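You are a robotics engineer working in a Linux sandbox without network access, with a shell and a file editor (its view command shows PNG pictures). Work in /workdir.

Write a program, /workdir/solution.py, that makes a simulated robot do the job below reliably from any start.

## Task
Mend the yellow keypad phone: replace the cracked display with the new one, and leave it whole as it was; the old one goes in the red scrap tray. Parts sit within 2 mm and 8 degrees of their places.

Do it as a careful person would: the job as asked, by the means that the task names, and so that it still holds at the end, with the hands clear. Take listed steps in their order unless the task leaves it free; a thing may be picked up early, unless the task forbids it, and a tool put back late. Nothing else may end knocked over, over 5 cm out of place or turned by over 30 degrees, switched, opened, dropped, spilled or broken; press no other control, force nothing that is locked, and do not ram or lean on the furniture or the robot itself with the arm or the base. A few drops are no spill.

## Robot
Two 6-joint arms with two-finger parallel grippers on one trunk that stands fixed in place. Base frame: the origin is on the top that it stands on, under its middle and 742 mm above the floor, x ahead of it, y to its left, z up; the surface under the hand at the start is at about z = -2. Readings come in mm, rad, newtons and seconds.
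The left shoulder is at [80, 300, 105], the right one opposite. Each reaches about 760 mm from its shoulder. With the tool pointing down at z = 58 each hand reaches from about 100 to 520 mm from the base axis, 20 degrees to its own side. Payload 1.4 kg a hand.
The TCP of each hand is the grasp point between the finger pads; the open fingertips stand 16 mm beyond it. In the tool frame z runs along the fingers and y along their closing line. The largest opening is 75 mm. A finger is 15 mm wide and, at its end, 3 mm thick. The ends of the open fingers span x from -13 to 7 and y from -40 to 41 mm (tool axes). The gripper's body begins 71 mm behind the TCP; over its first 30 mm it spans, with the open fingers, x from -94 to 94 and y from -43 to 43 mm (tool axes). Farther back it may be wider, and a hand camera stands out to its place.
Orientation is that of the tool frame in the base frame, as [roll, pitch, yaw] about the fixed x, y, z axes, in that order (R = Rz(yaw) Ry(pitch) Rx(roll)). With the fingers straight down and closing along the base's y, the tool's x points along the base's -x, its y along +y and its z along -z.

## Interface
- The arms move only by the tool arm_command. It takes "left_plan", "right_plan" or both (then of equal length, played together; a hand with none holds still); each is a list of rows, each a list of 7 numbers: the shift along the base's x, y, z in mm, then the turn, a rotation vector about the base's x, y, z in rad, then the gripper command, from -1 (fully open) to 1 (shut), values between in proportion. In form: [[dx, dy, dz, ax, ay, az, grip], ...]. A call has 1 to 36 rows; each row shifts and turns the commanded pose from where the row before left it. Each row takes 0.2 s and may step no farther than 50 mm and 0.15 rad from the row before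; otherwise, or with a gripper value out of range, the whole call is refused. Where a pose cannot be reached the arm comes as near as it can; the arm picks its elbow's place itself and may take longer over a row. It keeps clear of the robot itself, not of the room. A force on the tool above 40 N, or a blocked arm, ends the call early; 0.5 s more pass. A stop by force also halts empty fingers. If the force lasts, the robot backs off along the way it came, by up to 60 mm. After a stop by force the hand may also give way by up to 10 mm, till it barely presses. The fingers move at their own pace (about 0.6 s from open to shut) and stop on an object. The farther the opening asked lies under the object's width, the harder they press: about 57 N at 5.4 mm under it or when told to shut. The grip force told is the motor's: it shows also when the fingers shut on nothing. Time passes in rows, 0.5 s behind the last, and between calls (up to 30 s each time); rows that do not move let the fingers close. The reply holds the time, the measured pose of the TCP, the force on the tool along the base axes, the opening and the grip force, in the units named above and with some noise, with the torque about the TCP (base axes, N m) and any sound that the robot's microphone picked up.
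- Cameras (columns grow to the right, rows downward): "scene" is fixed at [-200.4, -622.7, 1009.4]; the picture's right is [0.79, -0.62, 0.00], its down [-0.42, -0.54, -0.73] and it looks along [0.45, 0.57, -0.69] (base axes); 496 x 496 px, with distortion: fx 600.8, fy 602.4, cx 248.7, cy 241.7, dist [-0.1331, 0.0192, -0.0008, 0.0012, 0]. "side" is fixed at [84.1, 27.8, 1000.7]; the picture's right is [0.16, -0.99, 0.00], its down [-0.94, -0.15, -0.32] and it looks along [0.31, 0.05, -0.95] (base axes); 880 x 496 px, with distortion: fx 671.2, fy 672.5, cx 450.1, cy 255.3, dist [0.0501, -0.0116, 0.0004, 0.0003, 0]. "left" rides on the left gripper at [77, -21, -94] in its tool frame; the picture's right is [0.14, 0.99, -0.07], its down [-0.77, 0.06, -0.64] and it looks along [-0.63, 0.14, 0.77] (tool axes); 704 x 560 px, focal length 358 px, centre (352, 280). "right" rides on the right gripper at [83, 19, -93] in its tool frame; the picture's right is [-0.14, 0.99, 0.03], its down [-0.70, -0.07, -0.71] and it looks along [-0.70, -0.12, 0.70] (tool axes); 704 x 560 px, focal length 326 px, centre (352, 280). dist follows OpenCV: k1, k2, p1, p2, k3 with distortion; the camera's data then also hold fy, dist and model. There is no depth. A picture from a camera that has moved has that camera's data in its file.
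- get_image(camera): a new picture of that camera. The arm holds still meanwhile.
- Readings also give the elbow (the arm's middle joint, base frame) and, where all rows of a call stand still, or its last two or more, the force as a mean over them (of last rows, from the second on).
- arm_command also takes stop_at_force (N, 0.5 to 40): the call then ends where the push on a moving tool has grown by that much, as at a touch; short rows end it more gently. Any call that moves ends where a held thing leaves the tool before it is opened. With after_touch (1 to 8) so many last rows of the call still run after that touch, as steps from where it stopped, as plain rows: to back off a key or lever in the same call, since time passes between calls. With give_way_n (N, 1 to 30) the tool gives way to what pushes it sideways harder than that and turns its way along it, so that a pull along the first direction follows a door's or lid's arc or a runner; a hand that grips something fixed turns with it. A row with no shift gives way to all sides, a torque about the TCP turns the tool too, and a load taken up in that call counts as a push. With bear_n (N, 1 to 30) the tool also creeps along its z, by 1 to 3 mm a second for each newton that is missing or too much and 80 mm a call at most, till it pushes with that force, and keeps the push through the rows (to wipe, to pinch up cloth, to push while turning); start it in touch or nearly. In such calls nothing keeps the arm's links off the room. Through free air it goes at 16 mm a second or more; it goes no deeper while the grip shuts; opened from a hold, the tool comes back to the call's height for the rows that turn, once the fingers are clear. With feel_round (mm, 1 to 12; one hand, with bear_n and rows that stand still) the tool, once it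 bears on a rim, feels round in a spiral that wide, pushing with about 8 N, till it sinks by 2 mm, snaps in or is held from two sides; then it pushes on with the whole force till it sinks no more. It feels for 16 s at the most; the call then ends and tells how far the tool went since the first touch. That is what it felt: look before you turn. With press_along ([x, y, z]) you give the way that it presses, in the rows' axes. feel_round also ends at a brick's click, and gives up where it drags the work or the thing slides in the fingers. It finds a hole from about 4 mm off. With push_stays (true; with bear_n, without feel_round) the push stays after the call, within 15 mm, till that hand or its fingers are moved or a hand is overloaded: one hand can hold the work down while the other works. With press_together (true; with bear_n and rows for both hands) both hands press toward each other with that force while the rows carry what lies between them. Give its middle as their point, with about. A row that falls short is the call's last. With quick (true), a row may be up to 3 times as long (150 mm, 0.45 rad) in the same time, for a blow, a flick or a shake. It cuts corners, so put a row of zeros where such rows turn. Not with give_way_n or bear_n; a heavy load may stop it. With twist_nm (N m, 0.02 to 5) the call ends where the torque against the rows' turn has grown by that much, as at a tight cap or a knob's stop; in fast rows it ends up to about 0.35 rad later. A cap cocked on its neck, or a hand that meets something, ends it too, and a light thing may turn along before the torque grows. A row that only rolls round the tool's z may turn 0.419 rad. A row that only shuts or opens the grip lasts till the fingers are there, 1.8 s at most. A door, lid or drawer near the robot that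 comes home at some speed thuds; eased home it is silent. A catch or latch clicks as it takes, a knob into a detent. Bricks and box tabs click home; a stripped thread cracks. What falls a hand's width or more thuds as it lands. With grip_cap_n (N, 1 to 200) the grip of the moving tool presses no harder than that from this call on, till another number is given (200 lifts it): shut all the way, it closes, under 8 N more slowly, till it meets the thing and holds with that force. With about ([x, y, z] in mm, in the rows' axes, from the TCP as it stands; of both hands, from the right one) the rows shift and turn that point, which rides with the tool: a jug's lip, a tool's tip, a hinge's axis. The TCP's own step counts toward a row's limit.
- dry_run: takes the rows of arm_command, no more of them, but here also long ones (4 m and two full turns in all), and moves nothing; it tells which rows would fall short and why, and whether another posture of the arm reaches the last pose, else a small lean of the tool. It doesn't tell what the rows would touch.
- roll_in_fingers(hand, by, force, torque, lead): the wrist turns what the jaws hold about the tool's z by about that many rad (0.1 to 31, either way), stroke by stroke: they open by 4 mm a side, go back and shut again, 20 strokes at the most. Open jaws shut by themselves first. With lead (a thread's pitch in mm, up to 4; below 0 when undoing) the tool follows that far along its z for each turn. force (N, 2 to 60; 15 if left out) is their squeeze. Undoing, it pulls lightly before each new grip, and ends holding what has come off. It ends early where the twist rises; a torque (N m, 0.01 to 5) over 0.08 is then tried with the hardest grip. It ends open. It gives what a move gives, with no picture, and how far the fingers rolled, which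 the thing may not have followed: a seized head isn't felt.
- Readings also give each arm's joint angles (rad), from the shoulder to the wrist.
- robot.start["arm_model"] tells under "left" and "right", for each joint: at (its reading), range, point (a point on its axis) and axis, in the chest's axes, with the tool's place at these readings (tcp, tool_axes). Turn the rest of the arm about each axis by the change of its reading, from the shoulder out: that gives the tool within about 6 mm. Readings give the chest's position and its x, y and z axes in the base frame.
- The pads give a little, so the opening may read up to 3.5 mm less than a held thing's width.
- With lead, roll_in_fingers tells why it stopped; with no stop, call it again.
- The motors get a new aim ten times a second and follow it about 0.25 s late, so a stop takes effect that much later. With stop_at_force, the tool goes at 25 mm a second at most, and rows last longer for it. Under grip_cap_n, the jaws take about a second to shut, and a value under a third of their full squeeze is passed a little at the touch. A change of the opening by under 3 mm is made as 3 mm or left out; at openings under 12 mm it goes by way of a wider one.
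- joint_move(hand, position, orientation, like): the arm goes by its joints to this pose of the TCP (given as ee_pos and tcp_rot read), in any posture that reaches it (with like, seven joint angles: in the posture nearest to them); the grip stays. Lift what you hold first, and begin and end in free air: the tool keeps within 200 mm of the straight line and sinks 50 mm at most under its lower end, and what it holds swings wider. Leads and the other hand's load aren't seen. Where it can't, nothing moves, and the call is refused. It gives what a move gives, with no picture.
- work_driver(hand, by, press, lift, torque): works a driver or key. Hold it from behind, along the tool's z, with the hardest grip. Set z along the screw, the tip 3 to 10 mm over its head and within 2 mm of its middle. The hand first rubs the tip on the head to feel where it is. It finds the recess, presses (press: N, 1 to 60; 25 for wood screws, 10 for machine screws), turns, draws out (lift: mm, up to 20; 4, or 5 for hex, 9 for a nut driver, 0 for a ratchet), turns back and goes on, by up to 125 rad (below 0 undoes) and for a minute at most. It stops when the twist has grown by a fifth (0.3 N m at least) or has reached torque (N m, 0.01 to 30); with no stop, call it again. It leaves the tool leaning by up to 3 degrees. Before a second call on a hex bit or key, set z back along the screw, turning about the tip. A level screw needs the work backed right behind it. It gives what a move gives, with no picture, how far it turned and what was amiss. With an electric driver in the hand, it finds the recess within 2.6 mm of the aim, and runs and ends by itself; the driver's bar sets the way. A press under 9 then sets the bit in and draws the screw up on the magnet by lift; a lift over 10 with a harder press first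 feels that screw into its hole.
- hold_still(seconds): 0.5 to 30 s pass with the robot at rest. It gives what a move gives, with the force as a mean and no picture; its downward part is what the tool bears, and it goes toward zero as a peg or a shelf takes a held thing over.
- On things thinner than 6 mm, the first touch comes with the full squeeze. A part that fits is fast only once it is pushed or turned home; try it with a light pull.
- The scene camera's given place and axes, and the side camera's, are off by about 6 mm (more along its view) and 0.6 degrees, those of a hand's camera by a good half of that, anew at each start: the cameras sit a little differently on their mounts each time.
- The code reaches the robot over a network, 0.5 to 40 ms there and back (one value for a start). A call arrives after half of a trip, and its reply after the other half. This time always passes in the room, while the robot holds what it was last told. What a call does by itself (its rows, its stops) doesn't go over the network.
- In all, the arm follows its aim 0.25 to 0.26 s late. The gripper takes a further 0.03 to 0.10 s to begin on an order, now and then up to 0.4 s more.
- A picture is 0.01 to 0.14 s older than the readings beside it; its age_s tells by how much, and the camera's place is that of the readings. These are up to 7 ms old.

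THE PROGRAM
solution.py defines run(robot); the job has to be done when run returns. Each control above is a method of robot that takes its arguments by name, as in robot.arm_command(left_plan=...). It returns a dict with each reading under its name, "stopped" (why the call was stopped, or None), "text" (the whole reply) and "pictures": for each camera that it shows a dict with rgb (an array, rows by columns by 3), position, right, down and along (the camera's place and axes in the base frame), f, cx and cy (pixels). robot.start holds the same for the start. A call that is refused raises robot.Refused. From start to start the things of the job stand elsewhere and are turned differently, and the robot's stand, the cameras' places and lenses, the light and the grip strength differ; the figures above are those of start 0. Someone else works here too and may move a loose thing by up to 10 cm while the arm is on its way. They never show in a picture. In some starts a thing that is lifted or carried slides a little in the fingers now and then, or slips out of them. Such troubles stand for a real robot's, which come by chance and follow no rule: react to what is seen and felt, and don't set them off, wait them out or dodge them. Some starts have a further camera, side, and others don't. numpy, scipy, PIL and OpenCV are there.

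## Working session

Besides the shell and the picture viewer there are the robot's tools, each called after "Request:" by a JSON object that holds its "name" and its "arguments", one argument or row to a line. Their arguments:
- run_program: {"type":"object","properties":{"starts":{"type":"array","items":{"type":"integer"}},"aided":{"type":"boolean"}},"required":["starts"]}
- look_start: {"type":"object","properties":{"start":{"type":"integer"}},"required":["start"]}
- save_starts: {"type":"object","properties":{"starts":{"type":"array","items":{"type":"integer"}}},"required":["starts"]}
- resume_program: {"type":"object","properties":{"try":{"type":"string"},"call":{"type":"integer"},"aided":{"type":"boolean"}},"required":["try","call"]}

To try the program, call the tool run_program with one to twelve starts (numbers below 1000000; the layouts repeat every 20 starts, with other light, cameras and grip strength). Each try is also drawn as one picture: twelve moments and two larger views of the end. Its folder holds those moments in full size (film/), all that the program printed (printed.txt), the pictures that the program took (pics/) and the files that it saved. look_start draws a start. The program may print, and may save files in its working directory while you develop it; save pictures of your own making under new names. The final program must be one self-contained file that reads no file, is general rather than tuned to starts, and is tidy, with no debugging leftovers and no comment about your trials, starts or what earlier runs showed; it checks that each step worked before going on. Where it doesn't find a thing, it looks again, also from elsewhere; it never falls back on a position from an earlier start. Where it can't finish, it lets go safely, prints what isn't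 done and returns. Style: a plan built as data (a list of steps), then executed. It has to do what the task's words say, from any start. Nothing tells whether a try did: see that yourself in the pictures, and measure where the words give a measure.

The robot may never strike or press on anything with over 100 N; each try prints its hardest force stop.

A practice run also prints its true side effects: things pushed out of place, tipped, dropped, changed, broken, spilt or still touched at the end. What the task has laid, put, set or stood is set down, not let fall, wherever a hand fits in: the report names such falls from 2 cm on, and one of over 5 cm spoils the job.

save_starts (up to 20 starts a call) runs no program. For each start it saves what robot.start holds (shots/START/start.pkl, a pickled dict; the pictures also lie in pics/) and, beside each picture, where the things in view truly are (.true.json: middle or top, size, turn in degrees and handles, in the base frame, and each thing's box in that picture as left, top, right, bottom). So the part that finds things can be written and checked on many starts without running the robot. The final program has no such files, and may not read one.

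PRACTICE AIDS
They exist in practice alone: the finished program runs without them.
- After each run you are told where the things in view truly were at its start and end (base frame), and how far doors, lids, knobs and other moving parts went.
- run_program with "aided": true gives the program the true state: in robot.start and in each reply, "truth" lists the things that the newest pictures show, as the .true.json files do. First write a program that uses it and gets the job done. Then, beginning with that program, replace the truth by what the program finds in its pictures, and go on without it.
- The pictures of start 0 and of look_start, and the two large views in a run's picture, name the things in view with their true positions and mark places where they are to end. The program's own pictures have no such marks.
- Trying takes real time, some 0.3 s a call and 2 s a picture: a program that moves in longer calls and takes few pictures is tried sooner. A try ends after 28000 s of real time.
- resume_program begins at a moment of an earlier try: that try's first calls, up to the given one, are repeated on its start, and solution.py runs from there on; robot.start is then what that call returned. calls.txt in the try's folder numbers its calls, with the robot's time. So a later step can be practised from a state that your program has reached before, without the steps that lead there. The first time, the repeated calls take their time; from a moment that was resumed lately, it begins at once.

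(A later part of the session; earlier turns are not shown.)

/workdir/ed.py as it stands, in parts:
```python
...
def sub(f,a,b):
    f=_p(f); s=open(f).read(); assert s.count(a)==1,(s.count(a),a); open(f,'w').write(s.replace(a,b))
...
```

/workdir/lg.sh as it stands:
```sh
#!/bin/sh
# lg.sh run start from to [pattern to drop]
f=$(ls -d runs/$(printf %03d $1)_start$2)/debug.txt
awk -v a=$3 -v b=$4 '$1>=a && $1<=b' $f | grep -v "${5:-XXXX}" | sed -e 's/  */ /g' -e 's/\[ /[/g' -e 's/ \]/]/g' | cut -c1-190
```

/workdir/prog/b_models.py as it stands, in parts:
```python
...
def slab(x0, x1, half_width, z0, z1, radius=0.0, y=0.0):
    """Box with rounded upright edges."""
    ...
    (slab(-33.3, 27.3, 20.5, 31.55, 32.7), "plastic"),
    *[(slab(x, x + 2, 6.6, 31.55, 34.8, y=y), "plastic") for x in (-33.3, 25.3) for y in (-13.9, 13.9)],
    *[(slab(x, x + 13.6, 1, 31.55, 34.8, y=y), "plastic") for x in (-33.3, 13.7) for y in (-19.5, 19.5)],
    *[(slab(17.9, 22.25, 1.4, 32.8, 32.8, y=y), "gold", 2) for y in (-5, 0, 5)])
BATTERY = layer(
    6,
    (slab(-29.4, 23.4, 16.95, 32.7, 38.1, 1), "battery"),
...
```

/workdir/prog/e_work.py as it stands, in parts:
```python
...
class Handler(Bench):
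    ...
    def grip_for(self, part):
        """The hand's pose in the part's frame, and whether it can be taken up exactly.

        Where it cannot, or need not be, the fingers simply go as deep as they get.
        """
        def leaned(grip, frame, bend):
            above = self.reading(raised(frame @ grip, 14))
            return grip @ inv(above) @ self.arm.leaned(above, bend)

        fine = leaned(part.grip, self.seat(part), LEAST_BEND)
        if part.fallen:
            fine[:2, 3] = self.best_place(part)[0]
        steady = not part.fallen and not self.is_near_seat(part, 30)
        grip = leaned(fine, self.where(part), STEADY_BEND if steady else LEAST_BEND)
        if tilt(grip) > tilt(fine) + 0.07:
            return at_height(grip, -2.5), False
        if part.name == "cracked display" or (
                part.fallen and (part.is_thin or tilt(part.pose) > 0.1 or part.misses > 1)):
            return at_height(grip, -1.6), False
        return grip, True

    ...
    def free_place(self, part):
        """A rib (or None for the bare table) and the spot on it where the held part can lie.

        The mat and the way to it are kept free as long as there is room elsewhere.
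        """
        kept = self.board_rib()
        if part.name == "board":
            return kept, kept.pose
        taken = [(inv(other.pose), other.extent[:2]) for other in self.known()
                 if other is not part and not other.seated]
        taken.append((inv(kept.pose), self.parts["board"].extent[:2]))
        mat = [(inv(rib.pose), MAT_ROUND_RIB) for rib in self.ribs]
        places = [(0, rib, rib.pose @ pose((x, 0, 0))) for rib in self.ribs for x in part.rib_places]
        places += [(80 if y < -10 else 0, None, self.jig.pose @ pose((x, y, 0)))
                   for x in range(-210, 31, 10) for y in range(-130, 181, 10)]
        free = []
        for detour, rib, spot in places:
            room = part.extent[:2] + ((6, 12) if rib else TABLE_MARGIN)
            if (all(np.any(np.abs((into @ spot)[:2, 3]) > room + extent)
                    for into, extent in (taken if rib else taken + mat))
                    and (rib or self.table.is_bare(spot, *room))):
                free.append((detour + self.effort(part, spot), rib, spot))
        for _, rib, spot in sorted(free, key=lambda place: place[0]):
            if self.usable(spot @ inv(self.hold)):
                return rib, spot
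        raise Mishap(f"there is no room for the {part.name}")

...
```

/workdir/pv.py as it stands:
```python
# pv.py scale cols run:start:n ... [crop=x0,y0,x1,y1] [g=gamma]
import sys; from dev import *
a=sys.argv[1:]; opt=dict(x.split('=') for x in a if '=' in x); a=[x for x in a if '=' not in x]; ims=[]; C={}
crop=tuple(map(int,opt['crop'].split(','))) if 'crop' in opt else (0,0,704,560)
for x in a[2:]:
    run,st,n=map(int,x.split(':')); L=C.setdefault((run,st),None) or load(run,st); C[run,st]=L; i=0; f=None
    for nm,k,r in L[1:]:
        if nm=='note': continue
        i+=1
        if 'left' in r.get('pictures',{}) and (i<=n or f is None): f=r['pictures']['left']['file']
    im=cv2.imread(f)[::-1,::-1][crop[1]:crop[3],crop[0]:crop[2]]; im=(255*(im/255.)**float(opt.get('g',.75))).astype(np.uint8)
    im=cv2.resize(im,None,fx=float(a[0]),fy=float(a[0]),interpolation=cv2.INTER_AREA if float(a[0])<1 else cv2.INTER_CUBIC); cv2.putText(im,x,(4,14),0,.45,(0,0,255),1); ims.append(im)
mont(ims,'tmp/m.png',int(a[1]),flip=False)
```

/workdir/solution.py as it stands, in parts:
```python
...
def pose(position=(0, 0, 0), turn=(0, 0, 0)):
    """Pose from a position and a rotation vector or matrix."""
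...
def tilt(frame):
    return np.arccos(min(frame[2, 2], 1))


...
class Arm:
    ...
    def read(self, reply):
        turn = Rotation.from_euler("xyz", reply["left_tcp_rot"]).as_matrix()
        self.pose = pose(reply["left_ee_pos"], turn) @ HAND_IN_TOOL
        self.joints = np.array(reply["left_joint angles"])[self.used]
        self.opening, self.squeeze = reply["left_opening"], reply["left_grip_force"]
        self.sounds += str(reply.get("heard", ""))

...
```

View /workdir/tmp/m.png

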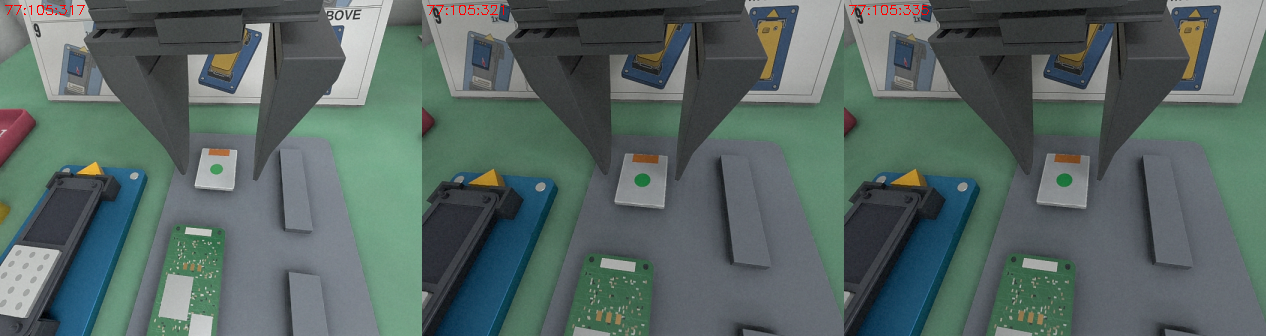

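```bash
cd /workdir && cat > tmp/t.py <<'EOF'
from ed import *
f='prog/e_work.py'
sub(f,'''        if tilt(grip) > tilt(fine) + 0.07:
''','''        if tilt(grip) > tilt(fine) + 0.07 or steady and part.misses > 2:
''')
sub(f,'''        places = [(0, rib, rib.pose @ pose((x, 0, 0))) for rib in self.ribs for x in part.rib_places]
''','''        places = [(0, rib, rib.pose @ pose((x, 0, 0)))
                  for rib in self.ribs for x in part.rib_places]
''')
f='prog/b_models.py'
sub(f,'''    *[(slab(x, x + 2, 6.6, 31.55, 34.8, y=y), "plastic") for x in (-33.3, 25.3) for y in (-13.9, 13.9)],
    *[(slab(x, x + 13.6, 1, 31.55, 34.8, y=y), "plastic") for x in (-33.3, 13.7) for y in (-19.5, 19.5)],
''','''    *[(slab(x, x + 2, 6.6, 31.55, 34.8, y=y), "plastic")
      for x in (-33.3, 25.3) for y in (-13.9, 13.9)],
    *[(slab(x, x + 13.6, 1, 31.55, 34.8, y=y), "plastic")
      for x in (-33.3, 13.7) for y in (-19.5, 19.5)],
''')
EOF
python - < tmp/t.py; ./build.sh; python -c "import ast;ast.parse(open('solution.py').read())"
```

```text
(no output)
```

Request:
{"name": "run_program", "arguments": {
  "starts": [107,112,113,114,115,116,117,118,119,120,121,122]
}}

```text
start 107: the program ran to its end; ended at 1270 s after 654 calls; force stops 0; side effects: none; picture: runs/078_start107/film.png
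truly, at the start (base frame, mm): new display middle [450.0, 43.0, 12.0], turned -78.0 degrees; keypad phone front middle [325.0, 141.0, 31.0], turned -82.0 degrees; yellow phone cover middle [325.0, 141.0, 35.0], turned -82.0 degrees; red scrap tray top [381.0, 315.0, 4.0], turned -80.0 degrees; red scrap tray middle [381.0, 315.0, 10.0], turned -80.0 degrees; small main board middle [449.0, -289.0, 12.0], turned -82.0 degrees; blue parts mat middle [384.0, -249.0, 5.0], turned -82.0 degrees; sim reader middle [371.0, -230.0, 12.0], turned -82.0 degrees; small phone frame middle [322.0, -309.0, 12.0], turned -82.0 degrees; large shield middle [440.0, -222.0, 12.0], turned -82.0 degrees; vibration motor middle [312.0, -238.0, 12.0], turned -82.0 degrees; memory card reader middle [364.0, -186.0, 12.0], turned -82.0 degrees; rear camera middle [516.0, -298.0, 13.0], turned -82.0 degrees; phone earpiece middle [509.0, -253.0, 12.0], turned -82.0 degrees; small shield middle [433.0, -174.0, 12.0], turned -82.0 degrees; front camera middle [503.0, -209.0, 13.0], turned -82.0 degrees
truly, at the end (base frame, mm): new display middle [347.0, 144.0, 30.0], turned -82.0 degrees; keypad phone front middle [325.0, 141.0, 31.0], turned -82.0 degrees; yellow phone cover middle [325.0, 141.0, 35.0], turned -82.0 degrees; cracked display middle [386.0, 322.0, 6.0], turned -82.0 degrees; red scrap tray top [380.0, 319.0, 4.0], turned -79.0 degrees; small main board middle [449.0, -289.0, 12.0], turned -82.0 degrees; blue parts mat middle [384.0, -249.0, 5.0], turned -82.0 degrees; sim reader middle [371.0, -230.0, 12.0], turned -82.0 degrees; small phone frame middle [322.0, -309.0, 12.0], turned -82.0 degrees; large shield middle [440.0, -222.0, 12.0], turned -82.0 degrees; vibration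 motor middle [312.0, -238.0, 12.0], turned -82.0 degrees; memory card reader middle [364.0, -186.0, 12.0], turned -82.0 degrees; rear camera middle [516.0, -298.0, 13.0], turned -82.0 degrees; phone earpiece middle [509.0, -253.0, 12.0], turned -82.0 degrees; small shield middle [433.0, -174.0, 12.0], turned -82.0 degrees; front camera middle [503.0, -209.0, 13.0], turned -82.0 degrees
park battery: the arm stopped (stopped in row 13 (left hand): the held thing left the tool; the commanded pose is now the measured one)
park battery: the arm stopped (stopped in row 12 (left hand): the held thing left the tool; the commanded pose is now the measured one)
scrap cracked display: the arm stopped (stopped in row 9 (left hand): the held thing left the tool; the commanded pose is now the measured one)
The phone is mended and the cracked display lies in the tray.

start 112: the program ran to its end; ended at 1123 s after 579 calls; force stops 0; side effects: none; picture: runs/078_start112/film.png
truly, at the start (base frame, mm): new display middle [448.0, -46.0, 3.0], turned -90.0 degrees; keypad phone front middle [381.0, 110.0, 19.0], turned -95.0 degrees; yellow phone cover middle [381.0, 110.0, 23.0], turned -95.0 degrees; red scrap tray top [489.0, 235.0, -5.0], turned -100.0 degrees; large shield middle [413.0, -268.0, 3.0], turned -95.0 degrees; small main board middle [408.0, -340.0, 3.0], turned -95.0 degrees; sim reader middle [345.0, -260.0, 3.0], turned -95.0 degrees; blue parts mat middle [354.0, -284.0, -4.0], turned -95.0 degrees; phone earpiece middle [473.0, -316.0, 3.0], turned -95.0 degrees; small shield middle [418.0, -217.0, 3.0], turned -95.0 degrees; front camera middle [477.0, -269.0, 3.0], turned -95.0 degrees; memory card reader middle [349.0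, -213.0, 3.0], turned -95.0 degrees; rear camera middle [469.0, -363.0, 4.0], turned -95.0 degrees; headphone jack middle [481.0, -224.0, 4.0], turned -95.0 degrees; red scrap tray middle [489.0, 235.0, 1.0], turned -100.0 degrees; vibration motor middle [287.0, -256.0, 3.0], turned -95.0 degrees
truly, at the end (base frame, mm): new display middle [401.0, 108.0, 18.0], turned -95.0 degrees; keypad phone front middle [381.0, 110.0, 19.0], turned -95.0 degrees; yellow phone cover middle [381.0, 110.0, 23.0], turned -95.0 degrees; cracked display middle [493.0, 235.0, -3.0], turned -95.0 degrees; red scrap tray top [489.0, 235.0, -5.0], turned -100.0 degrees; large shield middle [413.0, -268.0, 3.0], turned -95.0 degrees; small main board middle [408.0, -340.0, 3.0], turned -95.0 degrees; sim reader middle [345.0, -260.0, 3.0], turned -95.0 degrees; blue parts mat middle [354.0, -284.0, -4.0], turned -95.0 degrees; phone earpiece middle [473.0, -316.0, 3.0], turned -95.0 degrees; small shield middle [418.0, -217.0, 3.0], turned -95.0 degrees; front camera middle [477.0, -269.0, 3.0], turned -95.0 degrees; memory card reader middle [349.0, -213.0, 3.0], turned -95.0 degrees; rear camera middle [469.0, -363.0, 4.0], turned -95.0 degrees; headphone jack middle [481.0, -224.0, 4.0], turned -95.0 degrees; vibration motor middle [287.0, -256.0, 3.0], turned -95.0 degrees
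mount battery: the arm stopped (stopped in row 9 (left hand): the held thing left the tool; the commanded pose is now the measured one)
The phone is mended and the cracked display lies in the tray.

start 113: the program ran to its end; ended at 1241 s after 382 calls; force stops 0; side effects: none; picture: runs/078_start113/film.png
truly, at the start (base frame, mm): new display middle [342.0, 76.0, 10.0], turned -81.0 degrees; yellow phone cover middle [310.0, 199.0, 30.0], turned -85.0 degrees; red scrap tray top [371.0, 334.0, 2.0], turned -87.0 degrees; small main board middle [411.0, -241.0, 11.0], turned -85.0 degrees; red scrap tray middle [371.0, 334.0, 9.0], turned -87.0 degrees; rear camera middle [473.0, -255.0, 12.0], turned -85.0 degrees; phone earpiece middle [469.0, -207.0, 11.0], turned -85.0 degrees; small phone frame middle [289.0, -254.0, 11.0], turned -85.0 degrees; blue parts mat middle [350.0, -194.0, 4.0], turned -85.0 degrees; large shield middle [404.0, -169.0, 11.0], turned -85.0 degrees; sim reader middle [338.0, -172.0, 11.0], turned -85.0 degrees; front camera middle [465.0, -159.0, 12.0], turned -85.0 degrees; vibration motor middle [282.0, -177.0, 11.0], turned -85.0 degrees; leaflet middle [575.0, 193.0, 124.0], turned -81.0 degrees; small shield middle [400.0, -117.0, 11.0], turned -85.0 degrees; memory card reader middle [333.0, -125.0, 11.0], turned -85.0 degrees
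truly, at the end (base frame, mm): new display middle [342.0, 76.0, 10.0], turned -81.0 degrees; key mat middle [288.0, 197.0, 25.0], turned -85.0 degrees; long circuit board middle [310.0, 199.0, 27.0], turned -85.0 degrees; blue phone battery middle [302.0, 264.0, 8.0], turned -63.0 degrees; keypad phone front middle [310.0, 199.0, 25.0], turned -85.0 degrees; speaker module middle [347.0, 202.0, 31.0], turned -85.0 degrees; antenna module middle [270.0, 195.0, 31.0], turned -85.0 degrees; battery cradle middle [307.0, 198.0, 30.0], turned -85.0 degrees; yellow phone cover middle [250.0, 293.0, 5.0], turned -85.0 degrees; red scrap tray top [371.0, 334.0, 2.0], turned -87.0 degrees; grey parts mat middle [246.0, 29.0, 3.0], turned -81.0 degrees; small main board middle [411.0, -241.0, 11.0], turned -85.0 degrees; rear camera middle [473.0, -255.0, 12.0], turned -85.0 degrees; phone earpiece middle [469.0, -207.0, 11.0], turned -85.0 degrees; small phone frame middle [289.0, -254.0, 11.0], turned -85.0 degrees; blue parts mat middle [350.0, -194.0, 4.0], turned -85.0 degrees
park battery: the arm stopped (stopped in row 8 (left hand): the held thing left the tool; the commanded pose is now the measured one)
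park battery: the battery was not found
park battery: the battery was not found
park battery: the battery was not found
park battery: the battery was not found
park battery: the battery was not found
park battery: the battery was not found
park battery: the battery was not found
park battery: the battery was not found
park battery: the battery was not found
Not done: park battery, park antenna, park speaker, park cradle, park board, scrap cracked display, lay_in new display, mount board, snap_on cradle, snap_on speaker, snap_on antenna, mount battery, snap_on cover

start 114: the program ran to its end; ended at 1178 s after 582 calls; force stops 0; side effects: none; picture: runs/078_start114/film.png
truly, at the start (base frame, mm): new display middle [423.0, -89.0, 11.0], turned -95.0 degrees; keypad phone front middle [375.0, 73.0, 25.0], turned -96.0 degrees; yellow phone cover middle [375.0, 73.0, 29.0], turned -96.0 degrees; red scrap tray top [490.0, 190.0, 1.0], turned -108.0 degrees; large shield middle [395.0, -306.0, 10.0], turned -96.0 degrees; small shield middle [401.0, -255.0, 10.0], turned -96.0 degrees; front camera middle [458.0, -309.0, 11.0], turned -96.0 degrees; headphone jack middle [463.0, -264.0, 11.0], turned -96.0 degrees; sim reader middle [328.0, -296.0, 10.0], turned -96.0 degrees; memory card reader middle [333.0, -249.0, 10.0], turned -96.0 degrees; phone earpiece middle [453.0, -356.0, 11.0], turned -96.0 degrees; small main board middle [388.0, -377.0, 10.0], turned -96.0 degrees; blue parts mat middle [336.0, -320.0, 3.0], turned -96.0 degrees; rear camera middle [448.0, -403.0, 11.0], turned -96.0 degrees; vibration motor middle [271.0, -290.0, 11.0], turned -96.0 degrees; red scrap tray middle [490.0, 190.0, 8.0], turned -108.0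 degrees
truly, at the end (base frame, mm): new display middle [395.0, 71.0, 24.0], turned -96.0 degrees; keypad phone front middle [375.0, 73.0, 25.0], turned -96.0 degrees; yellow phone cover middle [375.0, 73.0, 29.0], turned -96.0 degrees; cracked display middle [493.0, 186.0, 3.0], turned -114.0 degrees; red scrap tray top [490.0, 190.0, 1.0], turned -108.0 degrees; large shield middle [395.0, -306.0, 10.0], turned -96.0 degrees; small shield middle [401.0, -255.0, 10.0], turned -96.0 degrees; front camera middle [458.0, -309.0, 11.0], turned -96.0 degrees; headphone jack middle [463.0, -264.0, 11.0], turned -96.0 degrees; sim reader middle [328.0, -296.0, 10.0], turned -96.0 degrees; memory card reader middle [333.0, -249.0, 10.0], turned -96.0 degrees; phone earpiece middle [453.0, -356.0, 11.0], turned -96.0 degrees; small main board middle [388.0, -377.0, 10.0], turned -96.0 degrees; blue parts mat middle [336.0, -320.0, 3.0], turned -96.0 degrees; rear camera middle [448.0, -403.0, 11.0], turned -96.0 degrees; vibration motor middle [271.0, -290.0, 11.0], turned -96.0 degrees
The phone is mended and the cracked display lies in the tray.

start 115: the program ran to its end; ended at 916 s after 486 calls; force stops 0; side effects: none; picture: runs/078_start115/film.png
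truly, at the start (base frame, mm): new display middle [345.0, 62.0, 7.0], turned -100.0 degrees; keypad phone front middle [349.0, 185.0, 25.0], turned -84.0 degrees; yellow phone cover middle [349.0, 185.0, 30.0], turned -84.0 degrees; red scrap tray top [440.0, 342.0, -2.0], turned -91.0 degrees; red scrap tray middle [440.0, 342.0, 5.0], turned -91.0 degrees; small phone frame middle [334.0, -264.0, 7.0], turned -84.0 degrees; small main board middle [461.0, -248.0, 6.0], turned -84.0 degrees; blue parts mat middle [397.0, -207.0, 0.0], turned -84.0 degrees; sim reader middle [384.0, -188.0, 7.0], turned -84.0 degrees; vibration motor middle [326.0, -194.0, 7.0], turned -84.0 degrees; large shield middle [453.0, -182.0, 6.0], turned -84.0 degrees; rear camera middle [526.0, -258.0, 8.0], turned -84.0 degrees; phone earpiece middle [521.0, -215.0, 7.0], turned -84.0 degrees; memory card reader middle [380.0, -144.0, 7.0], turned -84.0 degrees; small shield middle [448.0, -134.0, 6.0], turned -84.0 degrees; front camera middle [516.0, -171.0, 7.0], turned -84.0 degrees
truly, at the end (base frame, mm): new display middle [371.0, 187.0, 24.0], turned -83.0 degrees; keypad phone front middle [349.0, 185.0, 25.0], turned -84.0 degrees; yellow phone cover middle [349.0, 185.0, 30.0], turned -84.0 degrees; cracked display middle [445.0, 343.0, 0.0], turned -84.0 degrees; red scrap tray top [440.0, 342.0, -2.0], turned -91.0 degrees; small phone frame middle [334.0, -264.0, 7.0], turned -84.0 degrees; small main board middle [461.0, -248.0, 6.0], turned -84.0 degrees; blue parts mat middle [397.0, -207.0, 0.0], turned -84.0 degrees; sim reader middle [384.0, -188.0, 7.0], turned -84.0 degrees; vibration motor middle [326.0, -194.0, 7.0], turned -84.0 degrees; large shield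 middle [453.0, -182.0, 6.0], turned -84.0 degrees; rear camera middle [526.0, -258.0, 8.0], turned -84.0 degrees; grey parts mat middle [242.0, 50.0, 0.0], turned -100.0 degrees; phone earpiece middle [521.0, -215.0, 7.0], turned -84.0 degrees; memory card reader middle [380.0, -144.0, 7.0], turned -84.0 degrees; small shield middle [448.0, -134.0, 6.0], turned -84.0 degrees
The phone is mended and the cracked display lies in the tray.

start 116: the program ran to its end; ended at 1043 s after 516 calls; force stops 0; side effects: none; picture: runs/078_start116/film.png
truly, at the start (base frame, mm): new display middle [416.0, 72.0, 9.0], turned -79.0 degrees; keypad phone front middle [286.0, 186.0, 26.0], turned -78.0 degrees; yellow phone cover middle [286.0, 186.0, 31.0], turned -78.0 degrees; red scrap tray top [350.0, 331.0, -1.0], turned -76.0 degrees; red scrap tray middle [350.0, 331.0, 6.0], turned -76.0 degrees; small main board middle [438.0, -236.0, 7.0], turned -78.0 degrees; small phone frame middle [314.0, -264.0, 8.0], turned -78.0 degrees; blue parts mat middle [371.0, -200.0, 0.0], turned -78.0 degrees; rear camera middle [503.0, -241.0, 8.0], turned -78.0 degrees; sim reader middle [357.0, -181.0, 7.0], turned -78.0 degrees; large shield middle [424.0, -169.0, 7.0], turned -78.0 degrees; leaflet middle [569.0, 244.0, 128.0], turned -78.0 degrees; phone earpiece middle [494.0, -197.0, 7.0], turned -78.0 degrees; vibration motor middle [300.0, -193.0, 7.0], turned -78.0 degrees; memory card reader middle [347.0, -137.0, 7.0], turned -78.0 degrees; front camera middle [485.0, -153.0, 8.0], turned -78.0 degrees
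truly, at the end (base frame, mm): new display middle [308.0, 190.0, 25.0], turned -78.0 degrees; keypad phone front middle [286.0, 186.0, 26.0], turned -78.0 degrees; yellow phone cover middle [286.0, 186.0, 31.0], turned -78.0 degrees; cracked display middle [356.0, 335.0, 1.0], turned -70.0 degrees; red scrap tray top [350.0, 331.0, -1.0], turned -76.0 degrees; small main board middle [438.0, -236.0, 7.0], turned -78.0 degrees; small phone frame middle [314.0, -264.0, 8.0], turned -78.0 degrees; blue parts mat middle [371.0, -200.0, 0.0], turned -78.0 degrees; rear camera middle [503.0, -241.0, 8.0], turned -78.0 degrees; sim reader middle [357.0, -181.0, 7.0], turned -78.0 degrees; large shield middle [424.0, -169.0, 7.0], turned -78.0 degrees; phone earpiece middle [494.0, -197.0, 7.0], turned -78.0 degrees; vibration motor middle [300.0, -193.0, 7.0], turned -78.0 degrees; memory card reader middle [347.0, -137.0, 7.0], turned -78.0 degrees; front camera middle [485.0, -153.0, 8.0], turned -78.0 degrees; grey parts mat middle [327.0, 21.0, 1.0], turned -79.0 degrees
The phone is mended and the cracked display lies in the tray.

start 117: the program ran to its end; ended at 1137 s after 576 calls; force stops 0; side effects: none; picture: runs/078_start117/film.png
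truly, at the start (base frame, mm): new display middle [438.0, -34.0, 3.0], turned -98.0 degrees; keypad phone front middle [363.0, 116.0, 21.0], turned -98.0 degrees; yellow phone cover middle [363.0, 116.0, 26.0], turned -98.0 degrees; red scrap tray top [487.0, 233.0, -6.0], turned -90.0 degrees; large shield middle [374.0, -263.0, 3.0], turned -98.0 degrees; phone earpiece middle [430.0, -316.0, 4.0], turned -98.0 degrees; front camera middle [437.0, -267.0, 4.0], turned -98.0 degrees; small main board middle [364.0, -337.0, 3.0], turned -98.0 degrees; rear camera middle [424.0, -365.0, 4.0], turned -98.0 degrees; headphone jack middle [444.0, -221.0, 4.0], turned -98.0 degrees; small shield middle [381.0, -210.0, 3.0], turned -98.0 degrees; sim reader middle [306.0, -251.0, 3.0], turned -98.0 degrees; blue parts mat middle [314.0, -276.0, -4.0], turned -98.0 degrees; red scrap tray middle [487.0, 233.0, 1.0], turned -90.0 degrees; memory card reader middle [313.0, -203.0, 3.0], turned -98.0 degrees; vibration motor middle [249.0, -243.0, 4.0], turned -98.0 degrees
truly, at the end (base frame, mm): new display middle [385.0, 113.0, 20.0], turned -98.0 degrees; keypad phone front middle [363.0, 116.0, 21.0], turned -98.0 degrees; yellow phone cover middle [363.0, 116.0, 26.0], turned -98.0 degrees; cracked display middle [490.0, 233.0, -4.0], turned -89.0 degrees; red scrap tray top [487.0, 233.0, -6.0], turned -90.0 degrees; large shield middle [374.0, -263.0, 3.0], turned -98.0 degrees; phone earpiece middle [430.0, -316.0, 4.0], turned -98.0 degrees; front camera middle [437.0, -267.0, 4.0], turned -98.0 degrees; small main board middle [364.0, -337.0, 3.0], turned -98.0 degrees; rear camera middle [424.0, -365.0, 4.0], turned -98.0 degrees; headphone jack middle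 [444.0, -221.0, 4.0], turned -98.0 degrees; small shield middle [381.0, -210.0, 3.0], turned -98.0 degrees; sim reader middle [306.0, -251.0, 3.0], turned -98.0 degrees; blue parts mat middle [314.0, -276.0, -4.0], turned -98.0 degrees; memory card reader middle [313.0, -203.0, 3.0], turned -98.0 degrees; vibration motor middle [249.0, -243.0, 4.0], turned -98.0 degrees
park board: the arm stopped (stopped in row 8 (left hand): the held thing left the tool; the commanded pose is now the measured one)
park board: the arm stopped (stopped in row 8 (left hand): the held thing left the tool; the commanded pose is now the measured one)
The phone is mended and the cracked display lies in the tray.

start 118: the program ran to its end; ended at 1036 s after 549 calls; force stops 0; side effects: none; picture: runs/078_start118/film.png
truly, at the start (base frame, mm): new display middle [350.0, -35.0, 8.0], turned -97.0 degrees; keypad phone front middle [298.0, 117.0, 25.0], turned -90.0 degrees; yellow phone cover middle [298.0, 117.0, 29.0], turned -90.0 degrees; red scrap tray top [400.0, 267.0, -1.0], turned -71.0 degrees; phone earpiece middle [416.0, -299.0, 8.0], turned -90.0 degrees; red scrap tray middle [400.0, 267.0, 6.0], turned -71.0 degrees; front camera middle [416.0, -255.0, 8.0], turned -90.0 degrees; rear camera middle [415.0, -343.0, 9.0], turned -90.0 degrees; large shield middle [357.0, -259.0, 8.0], turned -90.0 degrees; small main board middle [357.0, -326.0, 8.0], turned -90.0 degrees; headphone jack middle [416.0, -213.0, 8.0], turned -90.0 degrees; small shield middle [357.0, -211.0, 8.0], turned -90.0 degrees; sim reader middle [293.0, -257.0, 8.0], turned -90.0 degrees; blue parts mat middle [303.0, -278.0, 1.0], turned -90.0 degrees; memory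 card reader middle [293.0, -213.0, 8.0], turned -90.0 degrees; vibration motor middle [239.0, -257.0, 8.0], turned -90.0 degrees
truly, at the end (base frame, mm): new display middle [319.0, 117.0, 24.0], turned -90.0 degrees; keypad phone front middle [298.0, 117.0, 25.0], turned -90.0 degrees; yellow phone cover middle [298.0, 117.0, 29.0], turned -90.0 degrees; cracked display middle [402.0, 267.0, 1.0], turned -72.0 degrees; red scrap tray top [400.0, 267.0, -1.0], turned -71.0 degrees; phone earpiece middle [416.0, -299.0, 8.0], turned -90.0 degrees; front camera middle [416.0, -255.0, 8.0], turned -90.0 degrees; rear camera middle [415.0, -343.0, 9.0], turned -90.0 degrees; large shield middle [357.0, -259.0, 8.0], turned -90.0 degrees; small main board middle [357.0, -326.0, 8.0], turned -90.0 degrees; headphone jack middle [416.0, -213.0, 8.0], turned -90.0 degrees; small shield middle [357.0, -211.0, 8.0], turned -90.0 degrees; sim reader middle [293.0, -257.0, 8.0], turned -90.0 degrees; blue parts mat middle [303.0, -278.0, 1.0], turned -90.0 degrees; memory card reader middle [293.0, -213.0, 8.0], turned -90.0 degrees; vibration motor middle [239.0, -257.0, 8.0], turned -90.0 degrees
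snap_on cradle: the cradle does not snap in
The phone is mended and the cracked display lies in the tray.

start 119: the program ran to its end; ended at 1124 s after 561 calls; force stops 0; side effects: none; picture: runs/078_start119/film.png
truly, at the start (base frame, mm): new display middle [366.0, -32.0, 6.0], turned -104.0 degrees; keypad phone front middle [283.0, 113.0, 21.0], turned -92.0 degrees; yellow phone cover middle [283.0, 113.0, 26.0], turned -92.0 degrees; red scrap tray top [353.0, 254.0, -2.0], turned -111.0 degrees; phone earpiece middle [387.0, -306.0, 8.0], turned -92.0 degrees; front camera middle [388.0, -263.0, 8.0], turned -92.0 degrees; rear camera middle [385.0, -350.0, 9.0], turned -92.0 degrees; red scrap tray middle [353.0, 254.0, 4.0], turned -111.0 degrees; headphone jack middle [390.0, -222.0, 8.0], turned -92.0 degrees; large shield middle [329.0, -265.0, 7.0], turned -92.0 degrees; small main board middle [327.0, -331.0, 7.0], turned -92.0 degrees; small shield middle [331.0, -218.0, 7.0], turned -92.0 degrees; sim reader middle [266.0, -261.0, 8.0], turned -92.0 degrees; blue parts mat middle [275.0, -282.0, 0.0], turned -92.0 degrees; small phone frame middle [209.0, -329.0, 8.0], turned -92.0 degrees; leaflet middle [552.0, -476.0, 137.0], turned -92.0 degrees
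truly, at the end (base frame, mm): new display middle [303.0, 112.0, 21.0], turned -92.0 degrees; keypad phone front middle [283.0, 113.0, 21.0], turned -92.0 degrees; yellow phone cover middle [283.0, 113.0, 26.0], turned -92.0 degrees; cracked display middle [357.0, 253.0, 0.0], turned -110.0 degrees; red scrap tray top [353.0, 254.0, -2.0], turned -111.0 degrees; phone earpiece middle [387.0, -306.0, 8.0], turned -92.0 degrees; front camera middle [388.0, -263.0, 8.0], turned -92.0 degrees; rear camera middle [385.0, -350.0, 9.0], turned -92.0 degrees; headphone jack middle [390.0, -222.0, 8.0], turned -92.0 degrees; large shield middle [329.0, -265.0, 7.0], turned -92.0 degrees; small main board middle [327.0, -331.0, 7.0], turned -92.0 degrees; small shield middle [331.0, -218.0, 7.0], turned -92.0 degrees; sim reader middle [266.0, -261.0, 8.0], turned -92.0 degrees; blue parts mat middle [275.0, -282.0, 0.0], turned -92.0 degrees; grey parts mat middle [267.0, -38.0, -1.0], turned -104.0 degrees; red scrap tray middle [353.0, 254.0, 4.0], turned -111.0 degrees
The phone is mended and the cracked display lies in the tray.

start 120: the program ran to its end; ended at 895 s after 469 calls; force stops 0; side effects: none; picture: runs/078_start120/film.png
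truly, at the start (base frame, mm): new display middle [440.0, 91.0, 11.0], turned -90.0 degrees; keypad phone front middle [360.0, 244.0, 27.0], turned -86.0 degrees; yellow phone cover middle [360.0, 244.0, 31.0], turned -86.0 degrees; red scrap tray top [424.0, 398.0, 2.0], turned -93.0 degrees; small main board middle [445.0, -197.0, 11.0], turned -86.0 degrees; small phone frame middle [333.0, -206.0, 11.0], turned -86.0 degrees; red scrap tray middle [424.0, 398.0, 9.0], turned -93.0 degrees; rear camera middle [503.0, -211.0, 12.0], turned -86.0 degrees; blue parts mat middle [391.0, -150.0, 4.0], turned -86.0 degrees; phone earpiece middle [500.0, -165.0, 11.0], turned -86.0 degrees; sim reader middle [380.0, -128.0, 11.0], turned -86.0 degrees; large shield middle [441.0, -126.0, 11.0], turned -86.0 degrees; vibration motor middle [328.0, -132.0, 11.0], turned -86.0 degrees; front camera middle [497.0, -119.0, 11.0], turned -86.0 degrees; leaflet middle [638.0, 277.0, 128.0], turned -85.0 degrees; memory card reader middle [377.0, -82.0, 11.0], turned -86.0 degrees
truly, at the end (base frame, mm): new display middle [381.0, 245.0, 26.0], turned -86.0 degrees; keypad phone front middle [360.0, 244.0, 27.0], turned -86.0 degrees; yellow phone cover middle [360.0, 244.0, 31.0], turned -86.0 degrees; cracked display middle [431.0, 397.0, 4.0], turned -95.0 degrees; red scrap tray top [424.0, 398.0, 2.0], turned -93.0 degrees; small main board middle [445.0, -197.0, 11.0], turned -86.0 degrees; small phone frame middle [333.0, -206.0, 11.0], turned -86.0 degrees; rear camera middle [503.0, -211.0, 12.0], turned -86.0 degrees; blue parts mat middle [391.0, -150.0, 4.0], turned -86.0 degrees; phone earpiece middle [500.0, -165.0, 11.0], turned -86.0 degrees; sim reader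 middle [380.0, -128.0, 11.0], turned -86.0 degrees; large shield middle [441.0, -126.0, 11.0], turned -86.0 degrees; vibration motor middle [328.0, -132.0, 11.0], turned -86.0 degrees; grey parts mat middle [352.0, 59.0, 4.0], turned -90.0 degrees; red scrap tray middle [424.0, 398.0, 9.0], turned -93.0 degrees; front camera middle [497.0, -119.0, 11.0], turned -86.0 degrees
The phone is mended and the cracked display lies in the tray.

start 121: the program ran to its end; ended at 1055 s after 530 calls; force stops 0; side effects: none; picture: runs/078_start121/film.png
truly, at the start (base frame, mm): new display middle [338.0, -2.0, 11.0], turned -84.0 degrees; keypad phone front middle [314.0, 113.0, 26.0], turned -95.0 degrees; yellow phone cover middle [314.0, 113.0, 30.0], turned -95.0 degrees; red scrap tray top [433.0, 250.0, 2.0], turned -82.0 degrees; phone earpiece middle [387.0, -313.0, 11.0], turned -95.0 degrees; front camera middle [391.0, -266.0, 11.0], turned -95.0 degrees; red scrap tray middle [433.0, 250.0, 8.0], turned -82.0 degrees; rear camera middle [382.0, -359.0, 11.0], turned -95.0 degrees; headphone jack middle [395.0, -222.0, 11.0], turned -95.0 degrees; large shield middle [335.0, -265.0, 10.0], turned -95.0 degrees; small main board middle [328.0, -336.0, 10.0], turned -95.0 degrees; small shield middle [340.0, -215.0, 10.0], turned -95.0 degrees; sim reader middle [274.0, -257.0, 11.0], turned -95.0 degrees; blue parts mat middle [282.0, -280.0, 3.0], turned -95.0 degrees; memory card reader middle [279.0, -211.0, 11.0], turned -95.0 degrees; vibration motor middle [223.0, -253.0, 11.0], turned -95.0 degrees
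truly, at the end (base frame, mm): new display middle [334.0, 111.0, 25.0], turned -96.0 degrees; keypad phone front middle [314.0, 113.0, 26.0], turned -95.0 degrees; yellow phone cover middle [314.0, 113.0, 30.0], turned -95.0 degrees; cracked display middle [438.0, 249.0, 4.0], turned -87.0 degrees; red scrap tray top [433.0, 250.0, 2.0], turned -82.0 degrees; phone earpiece middle [387.0, -313.0, 11.0], turned -95.0 degrees; front camera middle [391.0, -266.0, 11.0], turned -95.0 degrees; rear camera middle [382.0, -359.0, 11.0], turned -95.0 degrees; headphone jack middle [395.0, -222.0, 11.0], turned -95.0 degrees; large shield middle [335.0, -265.0, 10.0], turned -95.0 degrees; small main board middle [328.0, -336.0, 10.0], turned -95.0 degrees; small shield middle [340.0, -215.0, 10.0], turned -95.0 degrees; sim reader middle [274.0, -257.0, 11.0], turned -95.0 degrees; blue parts mat middle [282.0, -280.0, 3.0], turned -95.0 degrees; memory card reader middle [279.0, -211.0, 11.0], turned -95.0 degrees; grey parts mat middle [239.0, -41.0, 3.0], turned -84.0 degrees
The phone is mended and the cracked display lies in the tray.

start 122: the program ran to its end; ended at 943 s after 492 calls; force stops 0; side effects: none; picture: runs/078_start122/film.png
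truly, at the start (base frame, mm): new display middle [426.0, -15.0, 5.0], turned -95.0 degrees; keypad phone front middle [366.0, 121.0, 20.0], turned -97.0 degrees; yellow phone cover middle [366.0, 121.0, 24.0], turned -97.0 degrees; red scrap tray top [454.0, 276.0, -4.0], turned -106.0 degrees; phone earpiece middle [431.0, -306.0, 4.0], turned -97.0 degrees; large shield middle [378.0, -259.0, 4.0], turned -97.0 degrees; front camera middle [437.0, -262.0, 4.0], turned -97.0 degrees; small main board middle [370.0, -326.0, 4.0], turned -97.0 degrees; rear camera middle [426.0, -350.0, 5.0], turned -97.0 degrees; red scrap tray middle [454.0, 276.0, 2.0], turned -106.0 degrees; headphone jack middle [442.0, -221.0, 4.0], turned -97.0 degrees; small shield middle [384.0, -211.0, 4.0], turned -97.0 degrees; sim reader middle [315.0, -249.0, 4.0], turned -97.0 degrees; blue parts mat middle [322.0, -271.0, -3.0], turned -97.0 degrees; memory card reader middle [321.0, -205.0, 4.0], turned -97.0 degrees; vibration motor middle [262.0, -243.0, 4.0], turned -97.0 degrees
truly, at the end (base frame, mm): new display middle [387.0, 118.0, 19.0], turned -97.0 degrees; keypad phone front middle [366.0, 121.0, 20.0], turned -97.0 degrees; yellow phone cover middle [366.0, 121.0, 24.0], turned -97.0 degrees; cracked display middle [455.0, 277.0, -2.0], turned -106.0 degrees; red scrap tray top [454.0, 276.0, -4.0], turned -106.0 degrees; phone earpiece middle [431.0, -306.0, 4.0], turned -97.0 degrees; large shield middle [378.0, -259.0, 4.0], turned -97.0 degrees; front camera middle [437.0, -262.0, 4.0], turned -97.0 degrees; small main board middle [370.0, -326.0, 4.0], turned -97.0 degrees; rear camera middle [426.0, -350.0, 5.0], turned -97.0 degrees; headphone jack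 middle [442.0, -221.0, 4.0], turned -97.0 degrees; small shield middle [384.0, -211.0, 4.0], turned -97.0 degrees; sim reader middle [315.0, -249.0, 4.0], turned -97.0 degrees; blue parts mat middle [322.0, -271.0, -3.0], turned -97.0 degrees; memory card reader middle [321.0, -205.0, 4.0], turned -97.0 degrees; vibration motor middle [262.0, -243.0, 4.0], turned -97.0 degrees
The phone is mended and the cracked display lies in the tray.
```

```bash
cd /workdir && ./lg.sh 78 113 86 135 "ease\|settle\|travel" | cut -c1-150| head -50
```

```text
 91 145 lowered [-0.23 -0.04 -1.82 -0.19 -0.27 0.19]
 92 146 grip 56.0 56.5
 94 150 see [0.92, 0.94] hand-part [-1.28 0.34 19.44 -0.48 -0.22 0.06]
 94 150 == park battery
 94 150 grasp battery
 95 151 grip 43.7 43.4
100 161 see [0.92] hand-part [0.37 1.87 11.82 0.44 0.32 -0.18]
102 166 see [0.91] hand-part [-0.75 0.1 1.98 0.05 0.17 0.05]
103 167 grip 24.9 31.0
104 167 see [0.94] hand-part [-0.74 0.08 2. 0.09 0.15 0.04]
104 167 lift battery
106 171 see [0.93, 0.9] hold [-0.6 0.07 1.74 -0.02 -0.05 -0.13] seat [-0.92 0.91 11.36 0. -0.07 0.19]
106 171 place table [-20. 160.]
107 174 HEARD None stopped in row 8 (left hand): the held thing left the tool; the commanded pose is now the measured one [1.1, -0.2, -0.4]
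107 174 !! MISHAP the arm stopped (stopped in row 8 (left hand): the held thing left the tool; the commanded pose is now the measured one) 
107 174 recover
109 176 grip 32.2 32.2
110 178 == park battery
110 178 grasp battery
111 179 grip 37.7 37.2
111 179 approach battery
113 181 LOST battery [0.74, 0.74, 0.03, 0.03, 0.06, 0.04, 0.25, 0.35, 0.22, 0.2, 0.03, 0.03, 0.06, 0.04]
113 181 spot battery 0.0 0.74 
113 181 search battery
115 188 spot battery 0.0 0.25 
117 194 spot battery 0.0 0.4 
119 202 spot battery 0.0 0.46 
121 208 spot battery 0.0 0.24 
123 215 spot battery 0.0 0.68 
125 222 spot battery 0.0 0.26 
127 229 spot battery 0.0 0.89 
129 237 spot battery 0.0 0.54 
131 244 spot battery 0.0 0.6 
133 251 spot battery 0.0 0.75 
135 257 spot battery 0.0 0.52 
135 257 !! MISHAP the battery was not found 
135 257 recover
```

```bash
cd /workdir && python pv.py 0.9 2 78:113:113 78:113:115 78:113:117 78:113:123
```

```text
(no output)
```

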